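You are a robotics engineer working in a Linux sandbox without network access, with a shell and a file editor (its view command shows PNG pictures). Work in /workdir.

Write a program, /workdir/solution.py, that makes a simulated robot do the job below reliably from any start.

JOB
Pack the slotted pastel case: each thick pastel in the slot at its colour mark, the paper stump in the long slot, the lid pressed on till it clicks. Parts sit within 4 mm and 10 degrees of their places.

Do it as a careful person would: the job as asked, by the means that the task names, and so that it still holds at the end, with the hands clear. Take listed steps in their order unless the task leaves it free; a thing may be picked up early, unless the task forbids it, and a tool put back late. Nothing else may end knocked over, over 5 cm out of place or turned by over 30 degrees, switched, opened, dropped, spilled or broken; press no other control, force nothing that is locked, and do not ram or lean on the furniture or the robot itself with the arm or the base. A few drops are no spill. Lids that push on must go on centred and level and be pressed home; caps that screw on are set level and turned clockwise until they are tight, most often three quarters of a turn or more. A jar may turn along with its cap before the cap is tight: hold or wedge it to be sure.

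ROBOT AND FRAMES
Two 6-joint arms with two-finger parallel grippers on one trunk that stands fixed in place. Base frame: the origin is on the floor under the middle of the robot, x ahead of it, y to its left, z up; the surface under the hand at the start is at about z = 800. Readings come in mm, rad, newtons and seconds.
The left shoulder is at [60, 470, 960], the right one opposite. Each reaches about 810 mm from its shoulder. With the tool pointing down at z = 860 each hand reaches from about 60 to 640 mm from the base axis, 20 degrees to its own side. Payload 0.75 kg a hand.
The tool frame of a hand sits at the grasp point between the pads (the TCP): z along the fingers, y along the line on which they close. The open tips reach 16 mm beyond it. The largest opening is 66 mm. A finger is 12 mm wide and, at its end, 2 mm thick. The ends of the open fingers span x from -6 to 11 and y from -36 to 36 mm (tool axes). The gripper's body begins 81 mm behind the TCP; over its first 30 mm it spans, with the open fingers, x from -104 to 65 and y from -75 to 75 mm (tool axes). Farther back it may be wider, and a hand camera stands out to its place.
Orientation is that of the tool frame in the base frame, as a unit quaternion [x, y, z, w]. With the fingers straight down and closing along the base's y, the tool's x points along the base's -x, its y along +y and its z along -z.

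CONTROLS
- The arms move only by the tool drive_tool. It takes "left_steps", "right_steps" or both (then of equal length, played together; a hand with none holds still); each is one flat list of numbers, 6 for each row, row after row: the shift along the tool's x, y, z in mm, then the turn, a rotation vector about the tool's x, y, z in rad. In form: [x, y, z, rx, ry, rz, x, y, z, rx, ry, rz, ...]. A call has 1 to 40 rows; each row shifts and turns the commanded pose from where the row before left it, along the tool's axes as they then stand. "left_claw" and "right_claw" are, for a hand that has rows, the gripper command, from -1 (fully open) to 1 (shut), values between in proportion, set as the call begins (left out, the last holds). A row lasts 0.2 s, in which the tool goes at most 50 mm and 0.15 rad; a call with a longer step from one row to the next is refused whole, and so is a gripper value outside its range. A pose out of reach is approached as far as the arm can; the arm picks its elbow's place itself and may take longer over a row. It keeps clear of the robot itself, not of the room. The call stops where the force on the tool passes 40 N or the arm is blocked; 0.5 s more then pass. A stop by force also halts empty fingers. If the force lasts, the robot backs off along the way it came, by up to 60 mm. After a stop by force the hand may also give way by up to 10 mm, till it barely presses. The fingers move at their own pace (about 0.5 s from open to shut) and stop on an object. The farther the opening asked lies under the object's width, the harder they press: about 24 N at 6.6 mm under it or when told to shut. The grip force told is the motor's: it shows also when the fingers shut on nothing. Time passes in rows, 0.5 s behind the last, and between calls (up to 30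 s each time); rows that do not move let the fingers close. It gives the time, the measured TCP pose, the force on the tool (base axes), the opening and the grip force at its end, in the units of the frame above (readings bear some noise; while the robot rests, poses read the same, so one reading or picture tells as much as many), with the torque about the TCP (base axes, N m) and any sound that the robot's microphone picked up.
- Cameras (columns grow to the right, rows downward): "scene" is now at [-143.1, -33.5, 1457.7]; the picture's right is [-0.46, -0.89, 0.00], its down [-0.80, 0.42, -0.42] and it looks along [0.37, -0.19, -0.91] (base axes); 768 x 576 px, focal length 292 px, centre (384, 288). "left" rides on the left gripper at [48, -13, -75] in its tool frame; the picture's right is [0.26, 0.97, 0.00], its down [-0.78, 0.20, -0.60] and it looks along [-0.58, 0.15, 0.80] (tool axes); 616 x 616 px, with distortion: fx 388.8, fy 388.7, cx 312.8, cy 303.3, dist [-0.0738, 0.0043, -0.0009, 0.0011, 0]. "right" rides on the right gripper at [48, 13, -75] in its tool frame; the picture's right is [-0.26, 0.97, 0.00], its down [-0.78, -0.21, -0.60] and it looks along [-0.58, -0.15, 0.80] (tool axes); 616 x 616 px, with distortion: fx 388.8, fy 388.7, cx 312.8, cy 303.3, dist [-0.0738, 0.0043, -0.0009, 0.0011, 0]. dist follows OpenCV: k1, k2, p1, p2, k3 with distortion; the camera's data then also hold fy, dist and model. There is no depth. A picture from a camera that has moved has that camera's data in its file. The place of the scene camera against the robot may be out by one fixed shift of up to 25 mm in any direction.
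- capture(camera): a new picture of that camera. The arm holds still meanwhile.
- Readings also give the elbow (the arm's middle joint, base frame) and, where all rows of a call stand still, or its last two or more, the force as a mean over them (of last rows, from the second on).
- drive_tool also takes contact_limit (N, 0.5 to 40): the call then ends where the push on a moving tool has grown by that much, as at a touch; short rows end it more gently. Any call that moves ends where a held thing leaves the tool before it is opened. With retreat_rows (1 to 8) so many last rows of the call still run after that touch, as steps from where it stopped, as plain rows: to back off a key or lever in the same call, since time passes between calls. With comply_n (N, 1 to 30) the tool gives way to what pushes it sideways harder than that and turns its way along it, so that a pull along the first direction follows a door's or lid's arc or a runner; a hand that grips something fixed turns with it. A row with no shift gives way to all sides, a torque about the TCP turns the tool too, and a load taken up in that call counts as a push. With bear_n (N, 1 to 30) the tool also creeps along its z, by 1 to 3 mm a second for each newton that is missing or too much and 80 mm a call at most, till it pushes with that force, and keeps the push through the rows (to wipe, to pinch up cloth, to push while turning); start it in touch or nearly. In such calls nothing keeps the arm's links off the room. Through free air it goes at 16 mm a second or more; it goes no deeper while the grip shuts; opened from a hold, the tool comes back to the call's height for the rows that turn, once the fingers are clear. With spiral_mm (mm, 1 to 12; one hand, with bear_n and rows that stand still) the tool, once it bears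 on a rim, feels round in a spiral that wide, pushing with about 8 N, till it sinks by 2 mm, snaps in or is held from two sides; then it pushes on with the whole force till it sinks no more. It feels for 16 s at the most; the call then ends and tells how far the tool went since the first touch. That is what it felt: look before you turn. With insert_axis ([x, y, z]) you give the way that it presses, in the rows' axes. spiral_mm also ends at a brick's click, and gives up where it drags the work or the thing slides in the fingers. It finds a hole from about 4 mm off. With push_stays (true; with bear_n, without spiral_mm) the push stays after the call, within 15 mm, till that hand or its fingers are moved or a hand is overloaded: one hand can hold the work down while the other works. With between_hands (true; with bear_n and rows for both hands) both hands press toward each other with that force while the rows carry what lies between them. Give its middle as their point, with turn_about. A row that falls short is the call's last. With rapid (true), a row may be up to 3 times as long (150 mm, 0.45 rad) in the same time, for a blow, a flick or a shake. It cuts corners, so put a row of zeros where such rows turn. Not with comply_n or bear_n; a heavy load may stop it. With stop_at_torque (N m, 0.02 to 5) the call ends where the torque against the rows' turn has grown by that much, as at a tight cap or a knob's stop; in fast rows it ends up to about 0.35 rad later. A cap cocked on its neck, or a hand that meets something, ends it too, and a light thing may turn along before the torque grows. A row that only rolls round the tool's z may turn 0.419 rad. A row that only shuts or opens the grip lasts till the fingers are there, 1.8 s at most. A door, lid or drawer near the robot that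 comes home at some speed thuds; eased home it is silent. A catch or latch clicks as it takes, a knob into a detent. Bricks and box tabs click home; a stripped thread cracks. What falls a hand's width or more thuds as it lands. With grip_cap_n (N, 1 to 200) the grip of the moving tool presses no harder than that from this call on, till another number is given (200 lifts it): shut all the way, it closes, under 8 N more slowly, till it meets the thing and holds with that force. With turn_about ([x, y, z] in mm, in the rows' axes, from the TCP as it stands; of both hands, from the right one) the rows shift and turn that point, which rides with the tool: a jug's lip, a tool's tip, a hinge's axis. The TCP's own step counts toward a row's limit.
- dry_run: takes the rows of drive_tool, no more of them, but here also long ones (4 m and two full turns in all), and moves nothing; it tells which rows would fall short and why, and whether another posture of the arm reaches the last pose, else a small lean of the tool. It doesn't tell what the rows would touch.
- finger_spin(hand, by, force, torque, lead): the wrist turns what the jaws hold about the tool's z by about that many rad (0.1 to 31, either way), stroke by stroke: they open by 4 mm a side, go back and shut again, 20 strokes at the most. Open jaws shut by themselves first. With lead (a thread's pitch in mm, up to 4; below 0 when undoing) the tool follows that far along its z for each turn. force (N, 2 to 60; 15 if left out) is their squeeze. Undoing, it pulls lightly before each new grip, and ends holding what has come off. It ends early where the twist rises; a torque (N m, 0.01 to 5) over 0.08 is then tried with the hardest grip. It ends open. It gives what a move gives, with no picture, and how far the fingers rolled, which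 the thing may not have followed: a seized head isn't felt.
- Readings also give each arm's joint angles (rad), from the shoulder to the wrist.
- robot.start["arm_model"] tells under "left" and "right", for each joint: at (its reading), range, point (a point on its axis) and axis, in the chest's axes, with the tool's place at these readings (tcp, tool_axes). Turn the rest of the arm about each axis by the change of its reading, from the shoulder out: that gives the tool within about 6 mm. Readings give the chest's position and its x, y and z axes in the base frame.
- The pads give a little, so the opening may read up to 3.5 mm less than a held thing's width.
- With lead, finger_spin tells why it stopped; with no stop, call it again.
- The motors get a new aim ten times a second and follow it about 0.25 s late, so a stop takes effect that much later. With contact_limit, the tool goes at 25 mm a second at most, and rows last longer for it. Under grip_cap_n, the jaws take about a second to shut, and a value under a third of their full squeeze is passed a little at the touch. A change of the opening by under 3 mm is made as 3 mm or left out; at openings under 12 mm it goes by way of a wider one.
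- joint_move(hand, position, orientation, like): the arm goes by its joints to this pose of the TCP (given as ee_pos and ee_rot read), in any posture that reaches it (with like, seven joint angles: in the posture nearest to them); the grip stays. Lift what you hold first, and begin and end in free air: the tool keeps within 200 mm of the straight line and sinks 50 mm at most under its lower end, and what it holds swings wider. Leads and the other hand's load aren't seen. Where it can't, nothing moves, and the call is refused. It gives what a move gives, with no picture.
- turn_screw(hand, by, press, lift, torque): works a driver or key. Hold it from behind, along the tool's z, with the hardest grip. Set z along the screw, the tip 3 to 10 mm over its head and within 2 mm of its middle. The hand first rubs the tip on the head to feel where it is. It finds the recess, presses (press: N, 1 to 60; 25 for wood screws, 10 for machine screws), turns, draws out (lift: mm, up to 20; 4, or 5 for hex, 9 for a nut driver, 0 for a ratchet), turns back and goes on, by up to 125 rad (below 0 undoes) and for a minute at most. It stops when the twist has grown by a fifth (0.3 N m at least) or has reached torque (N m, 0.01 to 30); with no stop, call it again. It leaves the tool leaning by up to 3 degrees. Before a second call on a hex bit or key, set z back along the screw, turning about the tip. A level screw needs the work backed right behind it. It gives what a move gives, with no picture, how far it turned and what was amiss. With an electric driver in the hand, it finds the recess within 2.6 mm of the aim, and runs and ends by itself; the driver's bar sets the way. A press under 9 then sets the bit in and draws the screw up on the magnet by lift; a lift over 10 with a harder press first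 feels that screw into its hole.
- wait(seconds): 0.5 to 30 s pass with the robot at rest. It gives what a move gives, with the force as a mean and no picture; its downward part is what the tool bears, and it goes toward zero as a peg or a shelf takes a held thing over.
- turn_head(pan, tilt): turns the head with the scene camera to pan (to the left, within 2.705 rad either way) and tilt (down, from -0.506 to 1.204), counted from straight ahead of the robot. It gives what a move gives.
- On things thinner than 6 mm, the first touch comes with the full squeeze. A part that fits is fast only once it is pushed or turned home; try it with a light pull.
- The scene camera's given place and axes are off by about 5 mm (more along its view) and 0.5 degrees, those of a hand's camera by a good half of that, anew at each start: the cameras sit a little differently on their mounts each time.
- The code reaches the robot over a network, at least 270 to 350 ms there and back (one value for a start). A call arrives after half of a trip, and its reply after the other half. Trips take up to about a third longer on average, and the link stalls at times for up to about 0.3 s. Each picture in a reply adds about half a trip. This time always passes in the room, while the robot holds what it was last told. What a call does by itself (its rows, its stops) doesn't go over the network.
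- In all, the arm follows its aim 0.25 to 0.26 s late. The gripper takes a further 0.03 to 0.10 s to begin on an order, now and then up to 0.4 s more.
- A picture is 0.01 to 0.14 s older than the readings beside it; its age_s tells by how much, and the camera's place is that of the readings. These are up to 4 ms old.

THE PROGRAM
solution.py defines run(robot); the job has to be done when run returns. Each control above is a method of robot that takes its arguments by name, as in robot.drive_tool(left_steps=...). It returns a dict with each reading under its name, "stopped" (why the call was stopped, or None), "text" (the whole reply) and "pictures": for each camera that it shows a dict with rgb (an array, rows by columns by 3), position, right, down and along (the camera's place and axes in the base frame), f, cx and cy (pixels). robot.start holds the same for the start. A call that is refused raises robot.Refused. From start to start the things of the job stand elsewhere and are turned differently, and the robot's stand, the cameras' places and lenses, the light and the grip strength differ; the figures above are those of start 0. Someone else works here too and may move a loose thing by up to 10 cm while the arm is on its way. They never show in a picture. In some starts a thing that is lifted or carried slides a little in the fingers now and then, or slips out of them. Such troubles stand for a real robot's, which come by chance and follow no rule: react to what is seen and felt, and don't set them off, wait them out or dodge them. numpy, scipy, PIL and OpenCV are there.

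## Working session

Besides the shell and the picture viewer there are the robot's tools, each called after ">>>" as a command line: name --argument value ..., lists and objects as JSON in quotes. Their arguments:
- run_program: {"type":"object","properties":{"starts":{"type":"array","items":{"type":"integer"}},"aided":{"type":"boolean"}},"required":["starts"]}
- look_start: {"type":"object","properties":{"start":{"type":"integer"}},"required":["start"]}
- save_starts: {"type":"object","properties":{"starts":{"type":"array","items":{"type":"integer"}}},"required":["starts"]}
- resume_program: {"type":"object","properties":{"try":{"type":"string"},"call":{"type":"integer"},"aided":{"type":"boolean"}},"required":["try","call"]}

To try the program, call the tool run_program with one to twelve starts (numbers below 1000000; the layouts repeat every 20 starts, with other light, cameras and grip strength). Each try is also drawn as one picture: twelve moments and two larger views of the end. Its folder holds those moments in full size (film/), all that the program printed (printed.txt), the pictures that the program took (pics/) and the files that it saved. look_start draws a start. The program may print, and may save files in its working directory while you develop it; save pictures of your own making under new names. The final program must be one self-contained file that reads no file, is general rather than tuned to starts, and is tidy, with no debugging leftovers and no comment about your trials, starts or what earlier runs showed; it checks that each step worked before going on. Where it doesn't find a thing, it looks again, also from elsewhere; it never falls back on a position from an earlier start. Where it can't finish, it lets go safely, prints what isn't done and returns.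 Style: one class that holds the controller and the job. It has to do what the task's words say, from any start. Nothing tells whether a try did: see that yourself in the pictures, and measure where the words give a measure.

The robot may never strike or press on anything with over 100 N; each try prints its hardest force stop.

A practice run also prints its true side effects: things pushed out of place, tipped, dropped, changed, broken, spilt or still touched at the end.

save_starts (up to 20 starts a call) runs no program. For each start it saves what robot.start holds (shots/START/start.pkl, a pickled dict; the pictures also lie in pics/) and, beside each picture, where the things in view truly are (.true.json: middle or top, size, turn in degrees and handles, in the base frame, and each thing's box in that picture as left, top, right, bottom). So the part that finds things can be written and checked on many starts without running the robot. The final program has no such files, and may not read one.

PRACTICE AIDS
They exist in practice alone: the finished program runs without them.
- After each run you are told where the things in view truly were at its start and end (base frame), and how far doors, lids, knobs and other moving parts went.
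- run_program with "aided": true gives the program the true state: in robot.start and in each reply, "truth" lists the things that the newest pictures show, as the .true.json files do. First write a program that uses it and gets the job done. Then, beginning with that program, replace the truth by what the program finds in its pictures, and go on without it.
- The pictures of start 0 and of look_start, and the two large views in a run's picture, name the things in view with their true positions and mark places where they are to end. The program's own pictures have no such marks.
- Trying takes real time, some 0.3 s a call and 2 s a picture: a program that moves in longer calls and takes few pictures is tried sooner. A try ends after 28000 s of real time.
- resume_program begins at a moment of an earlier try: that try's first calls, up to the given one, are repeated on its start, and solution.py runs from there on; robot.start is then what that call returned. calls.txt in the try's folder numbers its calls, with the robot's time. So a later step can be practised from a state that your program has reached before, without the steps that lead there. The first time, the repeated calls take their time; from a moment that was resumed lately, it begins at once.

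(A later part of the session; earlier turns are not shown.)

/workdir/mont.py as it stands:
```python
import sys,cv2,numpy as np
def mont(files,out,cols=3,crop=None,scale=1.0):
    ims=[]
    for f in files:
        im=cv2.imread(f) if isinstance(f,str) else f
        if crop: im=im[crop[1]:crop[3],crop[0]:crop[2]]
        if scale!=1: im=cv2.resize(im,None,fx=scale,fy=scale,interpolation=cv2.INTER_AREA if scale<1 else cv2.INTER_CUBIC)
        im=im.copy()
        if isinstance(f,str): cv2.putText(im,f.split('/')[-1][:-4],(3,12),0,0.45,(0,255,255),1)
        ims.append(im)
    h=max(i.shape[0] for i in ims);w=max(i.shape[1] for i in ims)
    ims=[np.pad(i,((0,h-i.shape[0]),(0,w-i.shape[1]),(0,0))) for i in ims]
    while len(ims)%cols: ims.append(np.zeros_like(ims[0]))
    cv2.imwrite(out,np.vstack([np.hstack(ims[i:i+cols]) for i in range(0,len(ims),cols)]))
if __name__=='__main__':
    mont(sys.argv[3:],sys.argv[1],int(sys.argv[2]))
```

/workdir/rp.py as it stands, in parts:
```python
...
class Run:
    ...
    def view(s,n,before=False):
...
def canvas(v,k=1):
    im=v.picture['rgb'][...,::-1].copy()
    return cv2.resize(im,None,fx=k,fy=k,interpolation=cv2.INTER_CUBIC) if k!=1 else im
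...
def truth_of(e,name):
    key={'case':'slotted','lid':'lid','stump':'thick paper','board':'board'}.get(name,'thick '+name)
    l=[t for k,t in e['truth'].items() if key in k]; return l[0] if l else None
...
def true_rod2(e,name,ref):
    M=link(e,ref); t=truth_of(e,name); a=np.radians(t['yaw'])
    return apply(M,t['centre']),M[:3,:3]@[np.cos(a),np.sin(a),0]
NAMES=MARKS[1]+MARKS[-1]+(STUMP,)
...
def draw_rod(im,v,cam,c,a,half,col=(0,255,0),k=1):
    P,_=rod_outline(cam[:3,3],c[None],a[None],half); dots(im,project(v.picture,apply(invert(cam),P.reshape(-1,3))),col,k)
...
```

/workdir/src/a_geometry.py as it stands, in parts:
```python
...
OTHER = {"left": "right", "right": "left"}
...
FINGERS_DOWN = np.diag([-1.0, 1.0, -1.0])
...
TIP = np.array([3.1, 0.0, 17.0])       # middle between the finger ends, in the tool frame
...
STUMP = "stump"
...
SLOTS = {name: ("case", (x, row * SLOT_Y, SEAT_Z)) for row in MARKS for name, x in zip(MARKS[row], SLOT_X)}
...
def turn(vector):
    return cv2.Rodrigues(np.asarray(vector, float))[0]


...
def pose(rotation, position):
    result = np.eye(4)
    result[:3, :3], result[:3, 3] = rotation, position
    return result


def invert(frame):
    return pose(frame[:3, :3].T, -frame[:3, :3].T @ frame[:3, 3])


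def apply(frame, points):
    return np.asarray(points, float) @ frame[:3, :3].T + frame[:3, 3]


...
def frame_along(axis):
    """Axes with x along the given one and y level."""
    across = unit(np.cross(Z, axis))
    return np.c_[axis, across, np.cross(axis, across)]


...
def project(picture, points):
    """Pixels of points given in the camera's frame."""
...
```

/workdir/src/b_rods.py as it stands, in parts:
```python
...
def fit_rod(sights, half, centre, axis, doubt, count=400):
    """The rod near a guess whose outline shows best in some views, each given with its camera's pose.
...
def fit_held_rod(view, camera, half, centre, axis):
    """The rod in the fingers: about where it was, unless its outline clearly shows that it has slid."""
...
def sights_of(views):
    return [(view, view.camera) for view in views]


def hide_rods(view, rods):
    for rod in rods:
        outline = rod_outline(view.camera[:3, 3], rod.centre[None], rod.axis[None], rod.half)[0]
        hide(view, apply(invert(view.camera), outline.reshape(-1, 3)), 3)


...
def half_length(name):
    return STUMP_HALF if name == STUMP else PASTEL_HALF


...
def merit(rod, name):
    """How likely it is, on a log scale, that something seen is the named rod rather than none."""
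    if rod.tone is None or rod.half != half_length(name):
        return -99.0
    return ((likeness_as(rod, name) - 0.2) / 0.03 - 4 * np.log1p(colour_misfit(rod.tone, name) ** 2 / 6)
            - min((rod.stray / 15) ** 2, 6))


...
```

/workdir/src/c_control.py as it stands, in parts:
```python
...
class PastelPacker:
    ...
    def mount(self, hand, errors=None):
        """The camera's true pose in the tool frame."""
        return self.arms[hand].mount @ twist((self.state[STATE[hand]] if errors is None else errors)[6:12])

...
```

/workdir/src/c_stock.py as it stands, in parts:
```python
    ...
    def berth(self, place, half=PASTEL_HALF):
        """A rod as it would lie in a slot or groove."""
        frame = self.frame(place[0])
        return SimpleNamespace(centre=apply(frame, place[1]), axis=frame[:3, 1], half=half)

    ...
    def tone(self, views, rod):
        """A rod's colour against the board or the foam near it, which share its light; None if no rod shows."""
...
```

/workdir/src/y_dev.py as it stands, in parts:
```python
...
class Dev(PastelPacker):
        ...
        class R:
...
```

```bash
cd /workdir && cat > t50.py <<'E'
from rp import *
import sys,pickle
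from multiprocessing import Pool
cv2.setNumThreads(1)
# in_slot errors with truth labels
def one(name):
    r=Run(name); p=r.p; out=[]
    def test(kind,grp,nm):
        vs=[r.view(n) for n in grp]
        for v in vs: hide_rods(v,[SimpleNamespace(**x) for x in r.e[v.n]['rods']])
        b=p.berth(SLOTS[nm],half_length(nm))
        rod=fit_rod(sights_of(vs),b.half,b.centre,b.axis,(2.5,1.5,2,1/b.half,2/b.half)); rod.name=nm; rod.tone=p.tone(vs,rod)
        f=frame_along(b.axis); err=np.r_[(rod.centre-b.centre)@f,rod.half*(rod.axis@f)[1:]]
        e=r.e[grp[-1]]; t=truth_of(e,nm); tr=None
        if t:
            c,a=true_rod2(e,nm,'case'); tr=np.r_[((c-b.centre)@f)[:2],t['centre'][2]-817]
        out.append(dict(run=name,kind=kind,grp=grp,name=nm,err=err,lik=rod.likeness,merit=merit(rod,nm),true=tr,marks=rod.marks,t=t))
    L=r.log; i=0; last=None
    while i<len(L):
        e=L[i]; t=e['tag'] and e['tag'][0]
        if t=='seat': last=e['tag'][1]; test('seat',[e['n']],last)
        if t=='check_slot':
            if L[i-1]['tag'][0]=='seat': test('close',[e['n'],e['n']+1,e['n']+2],last)
            i+=2
        if t=='inspect':
            if not any(o['kind']=='inspect' for o in out):
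                for x in e['rods']:
                    if x['packed']: test('inspect',list(range(e['n'],e['n']+4)),x['name'])
            i+=3
        i+=1
    return out
if __name__=='__main__':
  with Pool(2) as P: R=sum(P.map(one,sys.argv[1:]),[])
  pickle.dump(R,open('/tmp/slots.pkl','wb'))
  keys=[]
  for o in R:
      if (o['run'],o['name']) not in keys: keys.append((o['run'],o['name']))
  for k in keys:
      A=[o for o in R if (o['run'],o['name'])==k]
      if A[0]['true'] is not None and (A[-1]['true'][2]>1.5 or abs(A[-1]['true'][0])>3.4 or any(o['err'][2]+abs(o['err'][4])>4.5 for o in A)):
          print(k[0][-3:],k[1][:5].ljust(5),A[-1]['true'],*[f"{o['kind'][0]}{o['err'][[0,2,4]]}" for o in A])
E
OMP_NUM_THREADS=1 timeout 550 python3 t50.py 012_start120 012_start134 012_start137 012_start124 012_start125; python3 -c "
import pickle; R=pickle.load(open('/tmp/slots.pkl','rb')); print(R[7]['t'])"
```

```text
120 teal  [-1.7 -0.7  0. ] s[-3.6  1.1  0.8] c[-4.1  2.3  2.6] i[-2.6 -0.1  0.9]
120 yello [-7.4  0.8  7. ] s[-7.  -0.7 -3.8] c[-8.   1.4 -6.2] i[-8.7  0.5 -3.4]
120 brown [-9.9  0.9  7. ] s[-8.8  0.4 -3.4] c[-9.6  3.1 -3.1] i[-9.7  2.6 -0.7]
120 stump [ 7.1 -0.1  2. ] s[0.3 0.4 0.6] c[6.8 2.4 2.7] i[5.8 2.1 2.6]
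134 blue  [-6.1 -1.6  4. ] s[ 1.1 -1.9  6.9] c[-6.2  3.3 -2.9] i[-6.8  3.2 -2. ]
134 cream [6.6 1.9 4. ] s[ 2.2 -1.7  3.9] c[6.2 3.5 3.4] i[ 4.6 -0.5  3.2]
134 yello [-3.8  0.1  6. ] s[ 2.1 -1.2  5.6] c[-5.2  2.7 -1.3] i[-4.5  5.  -1.7]
134 brown [ 6.3 -0.5  5. ] s[ 0.5 -0.6 -1. ] c[7.7 2.1 2.4] i[6.9 1.5 3.1]
137 blue  [5.9 1.5 6. ] s[-1.5  0.9 -2.6] c[6.1 4.6 6.2] i[6.  4.3 6.1]
137 cream [6.9 0.4 4. ] s[-0.1 -0.7 -5.1] c[7.2 3.  0.6] i[ 6.1 -0.9  2.5]
137 pink  [ 1.2 -2.1  0. ] s[ 0.1  2.1 -1.4] c[-1.3  3.6 -1.5] i[ 0.8 -0.6  0.9]
137 orang [3.8 0.9 0. ] s[ 4.6 -0.4 -1.3] c[ 4.8  2.  -0.3] i[ 2.  -0.2  1.1]
137 brown [-6.1 -0.2  6. ] s[-5.  -0.1 -2.8] c[-6.7  4.9 -4.5] i[-6.7  3.6 -1.5]
124 stump [5.1 0.8 2. ] s[3.8 0.6 0.9] i[3.5 1.6 0.2]
{'name': 'thick blue pastel', 'centre': [427.0, -210.0, 817.0], 'size': [47.0, 17.0, 16.0], 'yaw': 0.0, 'tilt': 18, 'foot_top_z': [807.0, 827.0]}
```

```bash
cd /workdir && grep -H -E "press|snap" runs/00[5-9]*/events.txt runs/01[01]*/events.txt runs/012_start12[45]/events.txt 2>/dev/null | cut -c1-150; cat src/z_lid.py | head -40
```

```text
runs/011_start102/events.txt:[261 t1562] heard snap
runs/011_start102/events.txt:[261 t1564] press [-1.1 -0.7 -0.4] [-0.1 -0.3 -1.7] [-5.0, -8.0, 22.5]
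runs/011_start104/events.txt:[199 t1370] heard snap
runs/011_start104/events.txt:[199 t1372] press [0.2 0.2 0.7] [ 0.3  0.3 -2.3] [-6.8, -6.9, 23.1]
runs/011_start106/events.txt:[200 t1312] heard snap
runs/011_start106/events.txt:[200 t1314] press [ 0.5  0.4 -0. ] [ 0.8  0.1 -1.8] [-7.0, -6.7, 18.9]
runs/012_start124/events.txt:[161 t1292] heard snap
runs/012_start124/events.txt:[161 t1294] press [-0.8 -0.4  0.5] [ 0.5  0.3 -0.5] [-7.8, -7.1, 17.5]
runs/012_start125/events.txt:[149 t1088] heard snap
runs/012_start125/events.txt:[149 t1090] press [-0.7 -0.3  0.2] [-0.1 -0.1 -1. ] [-6.5, -4.3, 20.4]
class L(Dev):
    def rel(s):
        a,b=s.tr('lid'),s.tr('case'); M=invert(pose(turn(np.radians(b['yaw'])*Z),[*b['centre'][:2],800]))
        return apply(M,a['centre']),round((a['yaw']-b['yaw']+90)%180-90,1),b['centre'],b['yaw']
def run(robot):
    p=L(robot); s=p; hand='right'
    try:
        p.prepare(); p.park('left')
        def spot(name,z):
            f=s.frame(name); return apply(f,[0,0,z]),f[:3,0]*np.sign(f[1,0])
        for pitch in np.radians((0,10,20,28,35)):
            grip=make_grip(0,pitch,7)
            if all(s.stretch(hand,tool_for(grip,*spot(n,z)))<MAX_STRETCH-8 for n,z in(('lid',32),('case',44),('case',90))): break
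        print('pitch',pitch,s.tr('lid'),s.tr('case'))
        s.tag=('lid','case'); s.travel(hand,backed(tool_for(grip,*spot('case',44)),110),opening=66); s.look(hand,'case')
        s.tag=('lid','aim'); s.travel(hand,backed(tool_for(grip,*spot('lid',32)),110),opening=66); s.look(hand,'lid')
        s.travel(hand,backed(tool_for(grip,*spot('lid',32)),35)); s.look(hand,'lid')
        t=tool_for(grip,*spot('lid',32)); s.move(hand,t,speed=10,opening=30); s.settle(hand,t); s.set_fingers(hand,0,grip_cap_n=200); print('w',s.opening(hand))
        s.move(hand,shifted(t,50*Z),speed=10); s.tag=('lid','held'); s.look(hand); print(s.tr('lid'),pose_error(shifted(t,50*Z),s.tool(hand)))
        s.move(hand,tool_for(grip,*spot('case',75)),speed=20); s.settle(hand,tool_for(grip,*spot('case',75))); s.look(hand); 
        c,a=spot('case',20); s.travel('left',s.viewpoint('left',c+70*a,270,-.1,0,-.75,ahead=-.3),opening=66); s.look('left'); print(s.rel())
        for z in (57,50,46,44):
            t=tool_for(grip,*spot('case',z)); s.move(hand,t,speed=4)
            if z==57: s.settle(hand,t)
            txt=s.reading['text']; s.look('left'); print(z,pose_error(s.tool(hand),t)*[1,1,1,57,57,57],s.reading['right_wrist_force'],s.rel(),[l for l in txt.split('\n') if 'ound' in l or 'lick' in l])
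        for z in (40,35,30,25):
            t=tool_for(grip,*spot('case',44)); s.drive(hand,[shifted(s.arms[hand].command,-1.5*k*Z) for k in (1,2,3,3,3)])
            txt=s.reading['text']; s.look('left'); print(z,pose_error(s.tool(hand),t)*[1,1,1,57,57,57],s.reading['right_wrist_force'],s.rel(),[l for l in txt.split('\n') if 'ound' in l or 'lick' in l])
            if 'lick' in txt: print(txt); break
        s.move(hand,shifted(s.tool(hand),0*Z)); s.let_go(hand,40); s.look('left'); print(s.rel())
    except Exception: traceback.print_exc(file=__import__('sys').stdout)
    p.save()
```

```bash
cd /workdir && ls runs/011_start102 runs/012_start124; cat > t51.py <<'E'
from rp import *
import sys
for name in sys.argv[1:]:
    try: r=Run(name)
    except Exception as e: print(name,'--'); continue
    es=[e for e in r.log if e['truth'] and len([x for x in e['rods'] if x.get('packed')])>=12 or (e['truth'] and e['tag'] and e['tag'][0]=='inspect')]
    if not es: print(name,'no truth'); continue
    e=es[-1]; b=truth_of(e,'case'); yaw=np.radians(b['yaw'])
    if np.cos(yaw-e['state'][26])<0: yaw+=np.pi
    M=invert(pose(turn(yaw*Z),[*b['centre'][:2],800]))
    print(name,' '.join(f"{n[:2]}{(apply(M,truth_of(e,n)['centre'])-SLOTS[n][1])[1]:+.1f}/{truth_of(e,n)['centre'][2]-817:.0f}" for n in NAMES))
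    print('   ',truth_of(e,STUMP))
E
python3 t51.py $(ls runs | grep -E "^0(05|06|07|08|09)|012_start12[45]")
```

```text
runs/011_start102:
calls.txt
events.txt
film
film.png
log.pkl
pics
printed.txt
solution.py

runs/012_start124:
calls.txt
events.txt
film
film.png
log.pkl
pics
printed.txt
solution.py
005_start0 no truth
005_start16 no truth
006_start8 no truth
007_start25 no truth
007_start32 no truth
007_start36 no truth
008_start8 no truth
009_start42 wh-88.6/-8 gr-83.9/-9 te+30.7/-9 bl-36.5/-3 pu-53.9/-9 bl-11.3/-9 cr+139.4/-809 ye-26.4/-9 pi+139.5/-9 or+2.2/-3 re+171.6/-2 br+27.8/-3 st-12.9/-3
    {'name': 'thick paper stump', 'centre': [332.0, 314.0, 814.0], 'size': [128.0, 16.0, 16.0], 'yaw': 5.0, 'tilt': 15, 'foot_top_z': [804.0, 824.0]}
009_start45 wh-15.1/6 gr+0.4/3 te+2.2/6 bl-5.3/14 pu+8.0/17 bl-0.2/13 cr+76.8/-3 ye+1.2/8 pi+150.5/-3 or-18.1/18 re+87.0/-3 br-0.9/13 st+5.8/17
    {'name': 'thick paper stump', 'centre': [322.0, -361.0, 834.0], 'size': [128.0, 16.0, 16.0], 'yaw': 9.0, 'tilt': 91, 'foot_top_z': [823.0, 846.0]}
009_start50 wh-0.4/0 gr-0.9/0 te+1.6/0 bl-158.4/-3 pu-1.3/0 bl+1.7/0 cr+1.0/0 ye-1.1/0 pi-0.6/0 or-1.0/0 re+3.3/0 br+1.8/1 st+1.0/0
    {'name': 'thick paper stump', 'centre': [422.0, -246.0, 817.0], 'size': [128.0, 16.0, 16.0], 'yaw': -7.0, 'tilt': 135, 'foot_top_z': [805.0, 828.0]}
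009_start55 wh+0.6/0 gr-0.6/0 te+2.1/0 bl-3.7/0 pu-0.3/0 bl-0.5/0 cr+0.2/0 ye-1.9/0 pi-2.4/0 or+4.2/0 re+0.8/0 br-1.6/0 st-0.7/0
    {'name': 'thick paper stump', 'centre': [342.0, 14.0, 817.0], 'size': [128.0, 16.0, 16.0], 'yaw': 14.0, 'tilt': 13, 'foot_top_z': [807.0, 826.0]}
009_start56 wh+0.1/0 gr+0.4/0 te+0.6/0 bl+1.9/0 pu+0.0/0 bl+2.5/0 cr-0.8/0 ye-1.3/0 pi-1.9/0 or+0.2/0 re+2.1/1 br+2.7/1 st+2.0/0
    {'name': 'thick paper stump', 'centre': [546.0, -149.0, 817.0], 'size': [128.0, 16.0, 16.0], 'yaw': 6.0, 'tilt': 135, 'foot_top_z': [805.0, 828.0]}
009_start57 wh-0.6/0 gr-0.3/0 te-0.4/0 bl-1.2/0 pu+2.8/0 bl-12.2/4 cr+0.1/0 ye-0.2/0 pi+0.1/0 or+0.7/0 re-0.6/0 br+0.1/1 st+0.6/0
    {'name': 'thick paper stump', 'centre': [352.0, -262.0, 817.0], 'size': [128.0, 16.0, 16.0], 'yaw': -9.0, 'tilt': 135, 'foot_top_z': [805.0, 828.0]}
012_start124 wh+1.6/0 gr-2.7/0 te-2.4/0 bl-2.0/0 pu+3.2/0 bl-0.4/0 cr+1.7/0 ye+0.1/0 pi-2.4/0 or+2.3/1 re+1.6/0 br+2.8/1 st+5.1/2
    {'name': 'thick paper stump', 'centre': [454.0, -268.0, 819.0], 'size': [128.0, 16.0, 16.0], 'yaw': -7.0, 'tilt': 135, 'foot_top_z': [804.0, 833.0]}
012_start125 wh-2.6/1 gr-1.9/0 te-1.7/0 bl-3.2/0 pu-2.2/0 bl-0.7/0 cr-0.2/0 ye-0.3/0 pi-2.6/0 or+0.9/0 re+2.7/0 br+2.7/1 st+2.2/0
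    {'name': 'thick paper stump', 'centre': [402.0, -338.0, 817.0], 'size': [128.0, 16.0, 16.0], 'yaw': -6.0, 'tilt': 135, 'foot_top_z': [805.0, 828.0]}
```

```bash
cd /workdir && cat > t52.py <<'E'
from rp import *
import sys
R=[]
for name in sys.argv[1:]:
    r=Run(name); L=r.log; p=r.p; rows=[]
    for i,e in enumerate(L):
        if e['tag'] and e['tag'][0]=='seat':
            nm=e['tag'][1]; g=L[i-1]; h=g['hand']
            nxt=L[i-1]
            p.state=g['state']; b=p.berth(SLOTS[nm]); f=frame_along(b.axis)
            gr=e0=g['grips'][h]
            # grip as used after this look is in the next entry only if still held: refit
            v=r.view(g['n']); s=fit_held_rod(v,pose(FINGERS_DOWN,0)@p.mount(h),half_length(nm),FINGERS_DOWN@gr['centre'],FINGERS_DOWN@gr['axis'])
            c=FINGERS_DOWN@s.centre; a=FINGERS_DOWN@s.axis
            est=(apply(g['tool'],c)-b.centre)@f; tr=(true_rod2(g,nm,'case')[0]-b.centre)@f
            p.state=e['state']; b=p.berth(SLOTS[nm]); fin=(true_rod2(e,nm,'case')[0]-b.centre)@f
            sg=np.sign(f[0,0]); shift=(TIP-c)@a
            rows.append([SLOTS[nm][1][0],*(tr-est),*fin,shift,np.degrees(np.arcsin(a[2])),sg,nm==STUMP,h=='left'])
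            print(name[-3:],nm[:5].ljust(5),h[0],'true-est',tr-est,'final',fin,'shift %.0f pitch %.0f'%(shift,np.degrees(np.arcsin(a[2]))),sg)
E
OMP_NUM_THREADS=1 timeout 500 python3 t52.py 012_start124 012_start125 009_start55 009_start56
```

```text
124 white r true-est [-1.8  0.8  0.6] final [1.6 1.9 0. ] shift -11 pitch 18 1.0
124 grey  r true-est [ 0.   0.2 -1.3] final [-2.7 -0.9  0. ] shift -8 pitch 13 1.0
124 teal  r true-est [-2.3  0.5  1.9] final [-2.4 -0.1  0. ] shift -13 pitch -1 1.0
124 blue  r true-est [-0.7  0.5 -0.5] final [-2.  -0.3  0. ] shift 0 pitch 1 1.0
124 purpl r true-est [-0.6  0.3  3.6] final [3.2 2.  0. ] shift 13 pitch 1 1.0Traceback (most recent call last):
  File "/workdir/t52.py", line 13, in <module>
    v=r.view(g['n']); s=fit_held_rod(v,pose(FINGERS_DOWN,0)@p.mount(h),half_length(nm),FINGERS_DOWN@gr['centre'],FINGERS_DOWN@gr['axis'])
                                                                                                    ~~^^^^^^^^^^
TypeError: 'NoneType' object is not subscriptable
```

```bash
cd /workdir && sed -i "s/nm=e\['tag'\]\[1\]; g=L\[i-1\]; h=g\['hand'\]/nm=e['tag'][1]; g=L[i-1]; h=g['hand']\n            if g['tag'][0]!='grip': continue/" t52.py && python3 - <<'E'
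from rp import *
r=Run('012_start124')
print(' '.join(f"{e['n']}{e['hand'][0]}:{e['tag'][0] if e['tag'] else ''}" for e in r.log if 70<e['n']<100))
E
cut -c1-150 runs/012_start124/events.txt
```

```text
71r:grip 72r:grip 73r:seat 74l:seat 75l:seat 76l:aim 77l:aim 78l:grip 79l:grip 80r:pass 81r:pass 82r:grip 83r:grip 84r:seat 85l:aim 86l:aim 87l:grip 88l:grip 89r:pass 90r:pass 91r:grip 92r:grip 93r:seat 94l:aim 95l:aim 96l:grip 97l:grip 98r:pass 99r:pass
[27 t112] examine black [483.8 -13.5 804.7] 0.32 -> 0.33 3.8 [46. 33. 33. 28.] [-152.    7.  -16. -106.]
[27 t112] stock 13 [('grey', 0.53, 2.9), ('black', 0.36, 1.0)] 0
[27 t112] transfer white case lr lift 2.5 6.9 pitch 0 20
[40 t213] transfer grey case lr lift 0.0 6.1 pitch 10 10
[47 t272] slid right [3.6 0.2 1.9] 2
[49 t298] transfer teal case lr lift 2.5 5.2 pitch 0 0
[58 t383] transfer blue case rr lift 0.0 5.2 pitch 0 0
[64 t429] transfer purple case lr lift 2.5 5.2 pitch 0 0
[73 t513] transfer black case lr lift 14.0 5.2 pitch 0 0
[73 t513] by ends black
[74 t524] moved case [0.1 4.  0.1] 201 215
[74 t539] fingers left 0 45.2 lr lift 3.4 5.2 pitch 10 0
[77 t561] aim black None
[84 t631] transfer cream case lr lift 2.5 5.2 pitch 0 0
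[86 t641] aim cream 3
[87 t661] slid left [ 6.2  0.3 -0.6] 5
[88 t666] slid left [-11.3  -0.5   1.9] 2
[93 t717] transfer yellow case lr lift 2.5 5.2 pitch 0 0
[102 t807] transfer pink case lr lift 2.5 5.2 pitch 0 0
[111 t890] transfer orange case lr lift 2.5 5.2 pitch 0 0
[120 t976] transfer red case lr lift 2.5 5.2 pitch 0 0
[129 t1049] transfer brown case lr lift 2.5 5.2 pitch 0 0
[138 t1139] transfer stump case lr lift 2.5 5.2 pitch 0 0
[143 t1178] moved board [-0.4 -2.7 -0.1] 71 75
[158 t1264] lid [ 0.8 -0.2 -0.4] [-0.  -0.1  0.1]
[159 t1270] lid [ 0.   0.2 -0.2] [-0.  -0.   0.2]
[161 t1277] lid [ 0.  0. -0.] [-0.  0.  0.]
[161 t1292] heard snap
[161 t1294] press [-0.8 -0.4  0.5] [ 0.5  0.3 -0.5] [-7.8, -7.1, 17.5]
```

```bash
cd /workdir && OMP_NUM_THREADS=1 timeout 500 python3 t52.py 012_start124 012_start125 009_start55 009_start56 009_start50 009_start57 2>&1 | cut -c1-110
```

```text
124 white r true-est [-1.8  0.8  0.6] final [1.6 1.9 0. ] shift -11 pitch 18 1.0
124 grey  r true-est [ 0.   0.2 -1.3] final [-2.7 -0.9  0. ] shift -8 pitch 13 1.0
124 teal  r true-est [-2.3  0.5  1.9] final [-2.4 -0.1  0. ] shift -13 pitch -1 1.0
124 blue  r true-est [-0.7  0.5 -0.5] final [-2.  -0.3  0. ] shift 0 pitch 1 1.0
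124 purpl r true-est [-0.6  0.3  3.6] final [3.2 2.  0. ] shift 13 pitch 1 1.0
124 black r true-est [0.3 0.5 1.3] final [-0.4  1.3  0. ] shift 12 pitch 1 1.0
124 cream r true-est [ 0.4 -0.2  1.1] final [1.7 1.1 0. ] shift -11 pitch 0 1.0
124 yello r true-est [-1.2 -0.   3.9] final [0.1 0.6 0. ] shift 11 pitch 0 1.0
124 pink  r true-est [-1.2 -0.6  1.3] final [-2.4  0.1  0. ] shift 11 pitch 0 1.0
124 orang r true-est [-1.1  0.1  4.6] final [ 2.3 -2.6  1. ] shift 8 pitch -1 1.0
124 red   r true-est [-0.5  0.1  4. ] final [ 1.6 -2.   0. ] shift 10 pitch -0 1.0
124 brown r true-est [-1.2 -0.4  2.4] final [ 2.8 -0.1  1. ] shift 12 pitch 0 1.0
124 stump r true-est [4.3 1.4 1.1] final [5.1 0.8 2. ] shift 21 pitch -1 1.0
125 white r true-est [-1.  -0.3  4.7] final [-2.6  2.5  1. ] shift 11 pitch -0 1.0
125 grey  r true-est [-1.2  0.   1.5] final [-1.9  2.4  0. ] shift 12 pitch 0 1.0
125 teal  r true-est [-1.5 -0.6  2.3] final [-1.7 -1.8  0. ] shift 11 pitch 1 1.0
125 blue  r true-est [-0.4  0.3  2. ] final [-3.2  0.9  0. ] shift 0 pitch 1 1.0
125 purpl r true-est [-0.8  0.2  2.5] final [-2.2 -1.2  0. ] shift 12 pitch 1 1.0
125 black r true-est [-0.2  0.4  0.4] final [-0.7  1.8  0. ] shift -0 pitch 10 1.0
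125 cream r true-est [-0.9 -1.   1.7] final [-0.2  0.4  0. ] shift -2 pitch 5 1.0
125 yello r true-est [-0.6 -0.3  5. ] final [-0.3 -1.9  0. ] shift 12 pitch 0 1.0
125 pink  r true-est [-0.1 -0.2  1.2] final [-2.6 -1.3  0. ] shift 13 pitch 1 1.0
125 orang r true-est [-0.6 -0.8  1.5] final [0.9 1.9 0. ] shift 13 pitch 0 1.0
125 red   r true-est [ 0.1 -0.5  2.8] final [2.7 1.9 0. ] shift 12 pitch 1 1.0
125 brown r true-est [-0.4 -0.6  2.1] final [ 2.7 -0.3  1. ] shift 12 pitch 0 1.0
125 stump r true-est [ 3.2 -0.1  0.2] final [2.2 0.6 0. ] shift 22 pitch -0 1.0
t55 white r true-est [2.1 0.6 0.9] final [ 0.6 -1.7  0. ] shift 9 pitch -0 -1.0
t55 grey  r true-est [1.2 0.1 1.4] final [-0.6  0.5  0. ] shift 12 pitch 0 -1.0
t55 teal  r true-est [1.9 0.2 3.9] final [ 2.1 -2.3  0. ] shift 16 pitch 2 -1.0
t55 blue  r true-est [1.1 0.7 3.5] final [-3.7 -1.9  0. ] shift 10 pitch 0 -1.0
t55 purpl l true-est [-0.8  1.1 -0.8] final [-0.5  1.3  0. ] shift 4 pitch 6 -1.0
t55 black l true-est [-3.5 -0.  -1.8] final [-0.5  0.2  0. ] shift 2 pitch 0 -1.0
t55 cream r true-est [0.7 0.3 2.9] final [ 1.2 -0.3  0. ] shift 9 pitch 0 -1.0
t55 yello r true-est [1.6 0.  3.8] final [-1.9  2.4  0. ] shift 10 pitch -1 -1.0
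t55 pink  r true-est [ 1.2 -0.3  1.4] final [-2.4 -0.6  0. ] shift 9 pitch 0 -1.0
t55 orang r true-est [ 3.  -0.2  3.3] final [ 3.2 -0.   0. ] shift 9 pitch -1 -1.0
t55 red   l true-est [0.9 0.7 0.1] final [1.  2.5 0. ] shift -1 pitch 3 -1.0
t55 brown l true-est [ 0.8 -0.  -0.8] final [-1.6 -1.   0. ] shift -1 pitch 4 -1.0
t55 stump l true-est [ 0.8 -0.4 -0.7] final [-0.7 -2.1  0. ] shift -0 pitch 0 -1.0
t56 white l true-est [ 1.4 -0.7 -0.9] final [ 1.9 -2.4  0. ] shift -2 pitch 20 1.0
t56 grey  l true-est [-0.  -0.1 -0.5] final [ 1.6 -1.6  0. ] shift -1 pitch 22 1.0
t56 teal  r true-est [ 0.9 -0.4 -0.6] final [ 0.2 -1.7  0. ] shift -13 pitch 41 1.0
t56 blue  r true-est [ 3.3 -0.9 -2.4] final [ 1.9 -1.1  0. ] shift -12 pitch 28 1.0
t56 purpl r true-est [ 1.8 -0.8 -0.6] final [-0.8 -3.1  0. ] shift -12 pitch 28 1.0
t56 black r true-est [-0.5 -0.9 -1.4] final [2.5 1.1 0. ] shift -12 pitch 23 1.0
t56 cream l true-est [ 0.2 -0.1 -1.2] final [-0.9 -2.1  0. ] shift 3 pitch 1 1.0
t56 yello l true-est [-1.4 -0.3 -1.3] final [-1.3  0.8  0. ] shift -1 pitch 17 1.0
t56 pink  r true-est [ 2.2 -1.3 -2.9] final [-1.9  2.6  0. ] shift -11 pitch 21 1.0
t56 orang r true-est [-0.7 -0.4 -0.1] final [0.1 0.2 0. ] shift -14 pitch 10 1.0
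t56 red   r true-est [ 0.8 -1.1  0.4] final [ 2.  -3.2  1. ] shift -11 pitch 11 1.0
t56 brown r true-est [-0.1 -1.3 -1.2] final [2.6 0.5 1. ] shift -12 pitch 1 1.0
t56 stump r true-est [ 0.1 -0.2 -0.9] final [2.  2.2 0. ] shift -19 pitch 11 1.0
t50 white r true-est [-2.   0.1  0.4] final [-1.2  0.6  0. ] shift -16 pitch 10 1.0
t50 grey  r true-est [-2.6  0.3  2.3] final [-1.9  1.2  0. ] shift -13 pitch 10 1.0
t50 teal  r true-est [-2.8  0.3  1.5] final [0.6 0.3 0. ] shift -13 pitch 1 1.0
t50 purpl r true-est [-0.8  0.1 -0.1] final [-2.3 -2.7  0. ] shift 16 pitch 0 1.0
t50 black r true-est [0.1 0.1 0.3] final [0.7 0.5 0. ] shift 11 pitch 0 1.0
t50 cream l true-est [-2.  -0.4  0.7] final [ 1. -1.  0.] shift -0 pitch 14 1.0
t50 yello r true-est [-1.2  0.8  3. ] final [-0.1  2.6  1. ] shift 12 pitch 1 1.0
t50 pink  r true-est [-0.8 -0.4  0.6] final [-0.4  0.3  0. ] shift 15 pitch 3 1.0
t50 orang r true-est [-0.5 -0.9  2.1] final [-0.9 -1.   0. ] shift 14 pitch 0 1.0
t50 red   r true-est [ 0.6 -0.3  2.5] final [3.3 1.2 0. ] shift 13 pitch -1 1.0
t50 brown r true-est [ 0.9 -0.6  1.8] final [ 1.8 -0.2  1. ] shift 10 pitch 0 1.0
t50 stump r true-est [1.3 0.5 2.1] final [1.  1.3 0. ] shift 18 pitch 0 1.0
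t57 white r true-est [-1.5  0.8 -0.9] final [-1.   0.5  0. ] shift -10 pitch 6 1.0
t57 grey  r true-est [-1.7 -0.2  0.6] final [0.  0.3 0. ] shift 11 pitch 6 1.0
t57 teal  r true-est [-0.7 -0.2  1.8] final [ 0.1 -0.   0. ] shift 9 pitch 0 1.0
t57 blue  r true-est [ 1.2 -0.7 -3.1] final [ 0.3 -1.4  0. ] shift 1 pitch 6 1.0
t57 purpl r true-est [-0.9 -0.3  1.7] final [2.  0.5 0. ] shift 11 pitch 3 1.0
t57 black r true-est [ 0.4  0.1 -1.5] final [-13.1   3.7   4. ] shift -14 pitch 11 1.0
t57 cream l true-est [ 2.5  0.1 -1.5] final [ 0.1 -1.   0. ] shift 3 pitch -1 1.0
t57 yello l true-est [ 1.   0.1 -1.1] final [-0.2 -1.5  0. ] shift 3 pitch 14 1.0
t57 pink  r true-est [-0.2 -0.5 -1.8] final [0.1 0.2 0. ] shift 11 pitch 6 1.0
t57 orang r true-est [-0.1 -0.3  3.3] final [ 1.3 -3.1  1. ] shift 12 pitch 0 1.0
t57 red   r true-est [-0.4 -0.7  1.9] final [-0.4 -0.8  0. ] shift 10 pitch -0 1.0
t57 brown r true-est [-1.  -0.3  1.9] final [ 1.1 -0.   1. ] shift 11 pitch 0 1.0
t57 stump r true-est [ 0.8 -0.4 -0.3] final [0.6 1.8 0. ] shift 18 pitch 0 1.0
```

```bash
cd /workdir && cat >> rp.py <<'E'
def true_pitch(t):
    """|pitch| of a rod in degrees from its box."""
    L,W,H=t['size']; L,W,H=(46.6,16.6,16.2) if L<60 else (128,16.2,16.2)
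    if 'foot_top_z' not in t: return 0.
    h=np.ptp(t['foot_top_z']); ct=np.cos(np.radians(t.get('tilt',0))); ps=np.radians(np.arange(0,40,.25))
    ps=ps[np.cos(ps)>=abs(ct)-1e-9]; cr=np.clip(abs(ct)/np.cos(ps),0,1)
    hs=L*np.sin(ps)+(W*np.sqrt(1-cr**2)+H*cr)*np.cos(ps)
    return float(np.degrees(ps[np.argmin(abs(hs-h))]))
E
cat > t53.py <<'E'
from rp import *
import sys
for name in sys.argv[1:]:
    r=Run(name); L=r.log; p=r.p; out=[]
    for i,e in enumerate(L):
        if e['tag'] and e['tag'][0] in('grip','pass'):
            nm=e['tag'][1]; h=e['hand']; hh=h if e['tag'][0]=='grip' else OTHER[h]; gr=e['grips'][hh]; p.state=e['state']
            tool=e['tool'] if hh==h else e['tools'][hh]
            c,a=true_rod2(e,nm,'case' if e['tools'][hh][1,3]<100 else 'board'); loc=apply(invert(tool),c)
            if not out or out[-1][0]!=nm: out.append([nm])
            out[-1].append(f"{h[0]}{e['tag'][0][0]}{np.round(loc-gr['centre']).astype(int)}p{true_pitch(truth_of(e,nm)):.0f}/{np.degrees(np.arcsin((tool[:3,:3]@gr['axis'])[2])):.0f}".replace('[ ','[').replace('  ',' '))
    for o in out: print(name[-3:],o[0][:4],*o[1:])
E
OMP_NUM_THREADS=1 python3 t53.py 012_start124 012_start125
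```

```text
124 whit lg[-2 -1 0]p0/-0 lg[1 0 0]p15/-14 rp[1 0 0]p16/-15 rp[1 -1 0]p15/-15 rg[2 1 -1]p4/0 rg[2 1 -1]p4/0 rg[3 0 -1]p2/-0 rg[2 1 -1]p2/0
124 grey lg[2 0 -4]p12/-9 lg[2 -1 -4]p20/-14 rp[3 -2 -4]p20/-15 rp[3 -2 -5]p20/-15 rg[4 0 3]p2/-0 rg[0 0 2]p3/-0
124 teal lg[1 1 1]p0/-0 lg[2 -1 -2]p2/-0 rp[2 -1 -1]p4/-0 rp[2 -1 -1]p4/-0 rg[1 0 -2]p2/-0 rg[3 0 -2]p1/-0
124 blue rg[1 -1 1]p0/-0 rg[0 0 0]p0/-1 rg[1 1 0]p2/-0
124 purp lg[1 2 0]p0/-0 lg[2 0 0]p2/-0 rp[1 -1 0]p2/-0 rp[1 -1 0]p2/-0 rg[2 0 -5]p2/-0 rg[1 0 -4]p2/0
124 blac lg[1 2 -1]p0/-1 lg[0 1 0]p14/-15 rp[0 0 0]p14/-15 rp[0 0 0]p16/-15 rg[-1 1 -2]p4/-0 rg[0 0 -2]p5/-0
124 crea lg[-3 -1 0]p0/-1 lg[-9 0 1]p4/-0 rp[2 -1 -1]p4/-2 rp[2 -1 -1]p2/-2 rg[1 0 -1]p4/0 rg[0 0 -1]p4/-0
124 yell lg[0 0 1]p0/-1 lg[1 0 1]p2/-0 rp[0 0 0]p1/-0 rp[0 -1 0]p1/-0 rg[2 0 -4]p3/-0 rg[1 0 -4]p4/0
124 pink lg[0 -3 0]p0/-0 lg[1 0 0]p1/-0 rp[0 0 1]p0/-1 rp[0 -1 1]p1/-1 rg[1 -1 0]p4/0 rg[1 0 -1]p4/0
124 oran lg[-1 1 0]p0/-1 lg[1 0 -1]p2/-0 rp[1 -1 0]p1/-1 rp[1 -1 1]p1/-1 rg[1 0 -4]p1/-0 rg[1 0 -4]p1/-0
124 red lg[0 2 0]p0/0 lg[2 0 0]p1/-0 rp[2 -1 -1]p1/-1 rp[2 -1 -1]p1/-1 rg[2 -1 -3]p0/-0 rg[1 0 -4]p0/0
124 brow lg[1 2 1]p0/-1 lg[2 1 0]p4/-0 rp[1 -1 0]p4/-1 rp[1 0 1]p4/-1 rg[3 -1 -2]p3/-0 rg[2 -1 -3]p3/-0
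124 stum lg[0 0 1]p0/-0 lg[0 1 1]p0/-0 rp[0 0 0]p0/-0 rp[0 0 0]p0/-0 rg[0 0 -1]p0/-1 rg[-2 1 -1]p0/-0
125 whit lg[-1 1 1]p0/-0 lg[1 1 0]p4/0 rp[1 0 0]p4/-1 rp[0 0 -1]p4/-1 rg[3 0 -5]p6/-0 rg[1 0 -4]p6/-0
125 grey lg[1 -1 1]p0/-0 lg[1 1 -1]p2/-0 rp[2 0 0]p1/-0 rp[1 0 -1]p1/-0 rg[2 -1 -2]p8/0 rg[1 0 -2]p8/-0
125 teal lg[0 3 1]p0/-0 lg[1 1 -1]p1/-0 rp[0 0 -1]p2/0 rp[1 0 -1]p2/0 rg[0 -1 0]p5/-0 rg[1 -1 -1]p4/-0
125 blue rg[0 -1 -1]p1/-0 rg[0 0 0]p1/-0 rg[0 0 -1]p1/-0
125 purp lg[2 0 0]p0/-0 lg[1 1 -1]p0/-0 rp[1 0 -1]p1/-1 rp[0 -1 -1]p0/-1 rg[1 0 -1]p4/-0 rg[0 0 -2]p1/-0
125 blac rg[1 -1 0]p0/-0 rg[0 0 0]p0/-0 rg[0 0 0]p0/0
125 crea rg[-2 0 0]p0/0 rg[1 -1 0]p4/0 rg[2 -1 -2]p4/0
125 yell lg[2 -1 0]p0/-1 lg[2 1 0]p0/-0 rp[0 -1 0]p0/-1 rp[0 -1 0]p0/-0 rg[1 0 -4]p4/0 rg[1 -1 -5]p4/-0
125 pink lg[1 1 0]p0/-1 lg[1 1 0]p1/-0 rp[0 0 0]p1/-1 rp[0 0 1]p1/-1 rg[1 -1 1]p1/-1 rg[0 0 -1]p2/1
125 oran lg[1 -1 0]p0/-0 lg[1 1 -1]p1/-0 rp[0 0 -1]p1/-1 rp[0 -1 -1]p1/-1 rg[1 -1 0]p7/-0 rg[1 -1 -1]p9/0
125 red lg[0 -3 0]p0/-1 lg[2 1 -1]p3/-0 rp[2 -1 -1]p3/-0 rp[2 -1 -1]p3/-0 rg[1 -1 -2]p6/-0 rg[0 -1 -2]p4/-0
125 brow lg[2 1 0]p0/-0 lg[1 1 0]p2/-0 rp[1 0 -1]p2/-0 rp[1 0 -1]p2/-0 rg[1 0 -3]p2/-0 rg[1 -1 -2]p2/0
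125 stum lg[1 -1 0]p0/-0 lg[-1 1 0]p0/-1 rp[0 0 0]p0/-0 rp[0 0 0]p0/-0 rg[-1 0 -1]p0/-1 rg[-3 0 0]p1/0
```

```bash
cd /workdir && ls start0 start0/pics shots | head -40; python3 -c "
import json,glob
f=sorted(glob.glob('shots/*/pics/*scene*.true.json')+glob.glob('shots/*/*scene*.true.json'))[0]; d=json.load(open(f)); print(f,type(d)); d=d if isinstance(d,list) else list(d.values())[0]
for t in d[:4]+d[-3:]: print(t)
"
python3 - <<'E'
import pickle,numpy as np
np.set_printoptions(precision=2,suppress=True)
R=pickle.load(open('/tmp/slots.pkl','rb'))
for k in('seat','close','inspect'):
  for st in (0,1):
    A=[o for o in R if o['kind']==k and o['true'][2]<1.5 and (o['name']=='stump')==st]
    if not A: continue
    D=np.array([o['err'][:2]-o['true'][:2] for o in A]); T=np.array([o['true'][:2] for o in A])
    print(k,st,len(A),D.mean(0),D.std(0),abs(D).max(0),'true sd',T.std(0),abs(T).max(0))
E
```

```text
shots:
0
1
10
11
12
13
14
15
16
17
18
19
2
3
4
5
6
7
8
9

start0:
pics

start0/pics:
000_left.json
000_left.png
000_right.json
000_right.png
000_scene.json
000_scene.png
shots/0/pics/000_scene.true.json <class 'dict'>
seat 0 52 [ 0.29 -4.32] [ 5.   29.92] [ 34.43 217.92] true sd [ 5.32 29.88] [ 36.01 217.61]
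seat 1 3 [-0.1   0.27] [1.9  0.43] [2.56 0.87] true sd [2.39 1.13] [3.37 1.5 ]
close 0 27 [-0.91 -0.02] [1.26 0.63] [2.74 1.38] true sd [1.85 1.63] [3.95 3.17]
close 1 2 [0.56 0.01] [1.23 0.21] [1.79 0.22] true sd [2.13 1.29] [3.37 1.5 ]
inspect 0 51 [-0.36  0.15] [1.19 0.54] [2.78 1.5 ] true sd [1.89 1.58] [3.82 3.14]
inspect 1 3 [-0.31  0.26] [1.86 0.66] [2.25 1.06] true sd [2.39 1.13] [3.37 1.5 ]Traceback (most recent call last):
  File "<string>", line 4, in <module>
    for t in d[:4]+d[-3:]: print(t)
             ~^^^^
TypeError: 'float' object is not subscriptable
```

```bash
cd /workdir && cat > t54.py <<'E'
from rp import *
import sys,pickle
from multiprocessing import Pool
cv2.setNumThreads(1)
R=[o for o in pickle.load(open('/tmp/slots.pkl','rb')) if o['true'][2]<1.5 and abs(o['true']).max()<9]
runs={}
def one(o):
    if o['run'] not in runs: runs[o['run']]=Run(o['run'])
    r=runs[o['run']]; p=r.p; nm=o['name']
    vs=[r.view(n) for n in o['grp']]
    b=p.berth(SLOTS[nm],half_length(nm)); f=frame_along(b.axis)
    rod=fit_rod(sights_of(vs),b.half,b.centre+.3*Z,b.axis,(2.5,1.8,.1,1.2/b.half,.001))
    return np.r_[((rod.centre-b.centre)@f)[:2]-o['true'][:2],rod.marks]
with Pool(2) as P: D=np.array(P.map(one,R,chunksize=8))
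np.set_printoptions(precision=2)
for k in('seat','close','inspect'):
    for run in sorted({o['run'] for o in R}):
        m=[i for i,o in enumerate(R) if o['kind']==k and o['run']==run]
        if m: print(k,run[-3:],D[m,0].mean().round(2),D[m,0].std().round(2),' '.join(f"{R[i]['name'][:2]}{D[i,0]:+.1f}" for i in m))
E
OMP_NUM_THREADS=1 timeout 550 python3 t54.py
```

```text
seat 120 -0.96 1.58 wh+0.5 gr+1.4 te-1.3 bl-1.9 pu-2.5 bl-1.8 cr+0.6 pi+0.7 or-3.7 re-1.7
seat 124 -0.51 1.11 wh-1.1 gr+0.5 te-1.4 bl-0.3 pu-1.2 bl-1.7 cr-0.1 ye-2.0 pi-0.4 or+1.3 re-1.4 br+1.6
seat 125 -0.45 1.21 wh-0.9 gr+0.5 te-1.1 bl+0.6 pu-1.1 bl-0.3 cr-1.7 ye+1.3 pi+0.5 or-2.7 re-0.7 br+1.5 st-1.7
seat 134 -0.94 2.05 wh-2.0 gr-2.7 te+0.5 pu-1.3 bl-3.3 pi-0.6 or-3.4 re+1.4 st+2.9
seat 137 0.52 1.25 wh+1.1 gr+0.5 te-1.4 pu-1.3 bl+1.8 ye+1.8 pi+1.8 or+0.9 re+1.1 st-1.0
close 120 -0.95 1.27 wh+0.9 gr-1.6 te-1.5 bl+0.1 pu-2.6 bl-2.8 cr+0.3 pi+0.6 or-1.2 re-1.8
close 134 -0.4 1.5 wh-1.9 gr-0.5 te+0.4 pu-2.1 bl+0.0 pi-1.2 or-2.2 re+2.0 st+1.9
close 137 -0.02 1.36 wh+1.0 gr+0.1 te-1.7 pu+0.3 bl-1.6 ye+1.6 pi-2.2 or+1.3 re+1.7 st-0.7
inspect 120 -1.26 0.87 wh-1.5 gr-1.0 te-1.2 bl+0.1 pu-1.7 bl+0.5 cr-2.5 pi-2.0 or-1.5 re-1.8
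inspect 124 -0.31 1.43 wh+1.3 gr+0.8 te+1.0 bl+1.1 pu-0.8 bl-1.0 cr-0.5 ye-2.5 pi-1.4 or-0.8 re-2.6 br+1.9
inspect 125 -0.7 1.09 wh+1.3 gr-0.3 te-0.9 bl-0.5 pu+1.4 bl-0.2 cr-1.7 ye-2.1 pi-0.7 or-2.5 re-1.2 br-0.8 st-0.9
inspect 134 0.48 1.21 wh-1.6 gr+0.7 te+0.3 pu+1.0 bl+0.8 pi-0.4 or-0.8 re+2.3 st+2.1
inspect 137 -0.34 1.1 wh+0.9 gr+1.2 te-0.8 pu+1.2 bl+0.2 ye-0.6 pi-0.6 or-2.0 re-1.8 st-0.9
```

```bash
cd /workdir && cat > t55.py <<'E'
from rp import *
import sys,pickle
R=[o for o in pickle.load(open('/tmp/slots.pkl','rb')) if o['true'][2]<1.5 and abs(o['true']).max()<9]
ims=[]
for run,nm in (('120','orange'),('120','purple'),('134','orange'),('134','red'),('125','orange'),('137','pink')):
    o=[o for o in R if o['run'].endswith(run) and o['name']==nm and o['kind']=='seat'][0]
    r=Run(o['run']); p=r.p; v=r.view(o['grp'][0]); b=p.berth(SLOTS[nm],half_length(nm))
    rod=fit_rod(sights_of([v]),b.half,b.centre+.3*Z,b.axis,(2.5,1.8,.1,1.2/b.half,.001))
    k=3; im=canvas(v,k); draw_rod(im,v,v.camera,rod.centre,rod.axis,b.half,(0,255,0),k)
    c,a=true_rod2(r.e[v.n],nm,'case'); draw_rod(im,v,v.camera,c,a,b.half,(255,0,255),k)
    q=(project(v.picture,apply(invert(v.camera),b.centre))*k).astype(int); ims.append(im[max(q[1]-260,0):q[1]+260,max(q[0]-200,0):q[0]+200])
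    print(truth_of(r.e[v.n],nm))
cv2.imwrite('/tmp/m.png',np.vstack([np.hstack([cv2.resize(i,(400,520)) for i in ims[j:j+3]]) for j in(0,3)]))
E
python3 t55.py
```

```text
{'name': 'thick orange pastel', 'centre': [350.0, -209.0, 818.0], 'size': [46.0, 18.0, 16.0], 'yaw': -2.0, 'tilt': 131, 'foot_top_z': [806.0, 830.0]}
{'name': 'thick purple pastel', 'centre': [428.0, -250.0, 817.0], 'size': [46.0, 17.0, 16.0], 'yaw': 0.0, 'tilt': 103, 'foot_top_z': [807.0, 828.0]}
{'name': 'thick orange pastel', 'centre': [524.0, -198.0, 817.0], 'size': [46.0, 18.0, 16.0], 'yaw': -2.0, 'tilt': 108, 'foot_top_z': [806.0, 828.0]}
{'name': 'thick red pastel', 'centre': [529.0, -165.0, 818.0], 'size': [47.0, 17.0, 16.0], 'yaw': -4.0, 'tilt': 78, 'foot_top_z': [807.0, 828.0]}
{'name': 'thick orange pastel', 'centre': [372.0, -225.0, 817.0], 'size': [46.0, 18.0, 16.0], 'yaw': -6.0, 'tilt': 146, 'foot_top_z': [806.0, 829.0]}
{'name': 'thick pink pastel', 'centre': [338.0, -115.0, 817.0], 'size': [47.0, 18.0, 16.0], 'yaw': -8.0, 'tilt': 109, 'foot_top_z': [806.0, 828.0]}
```

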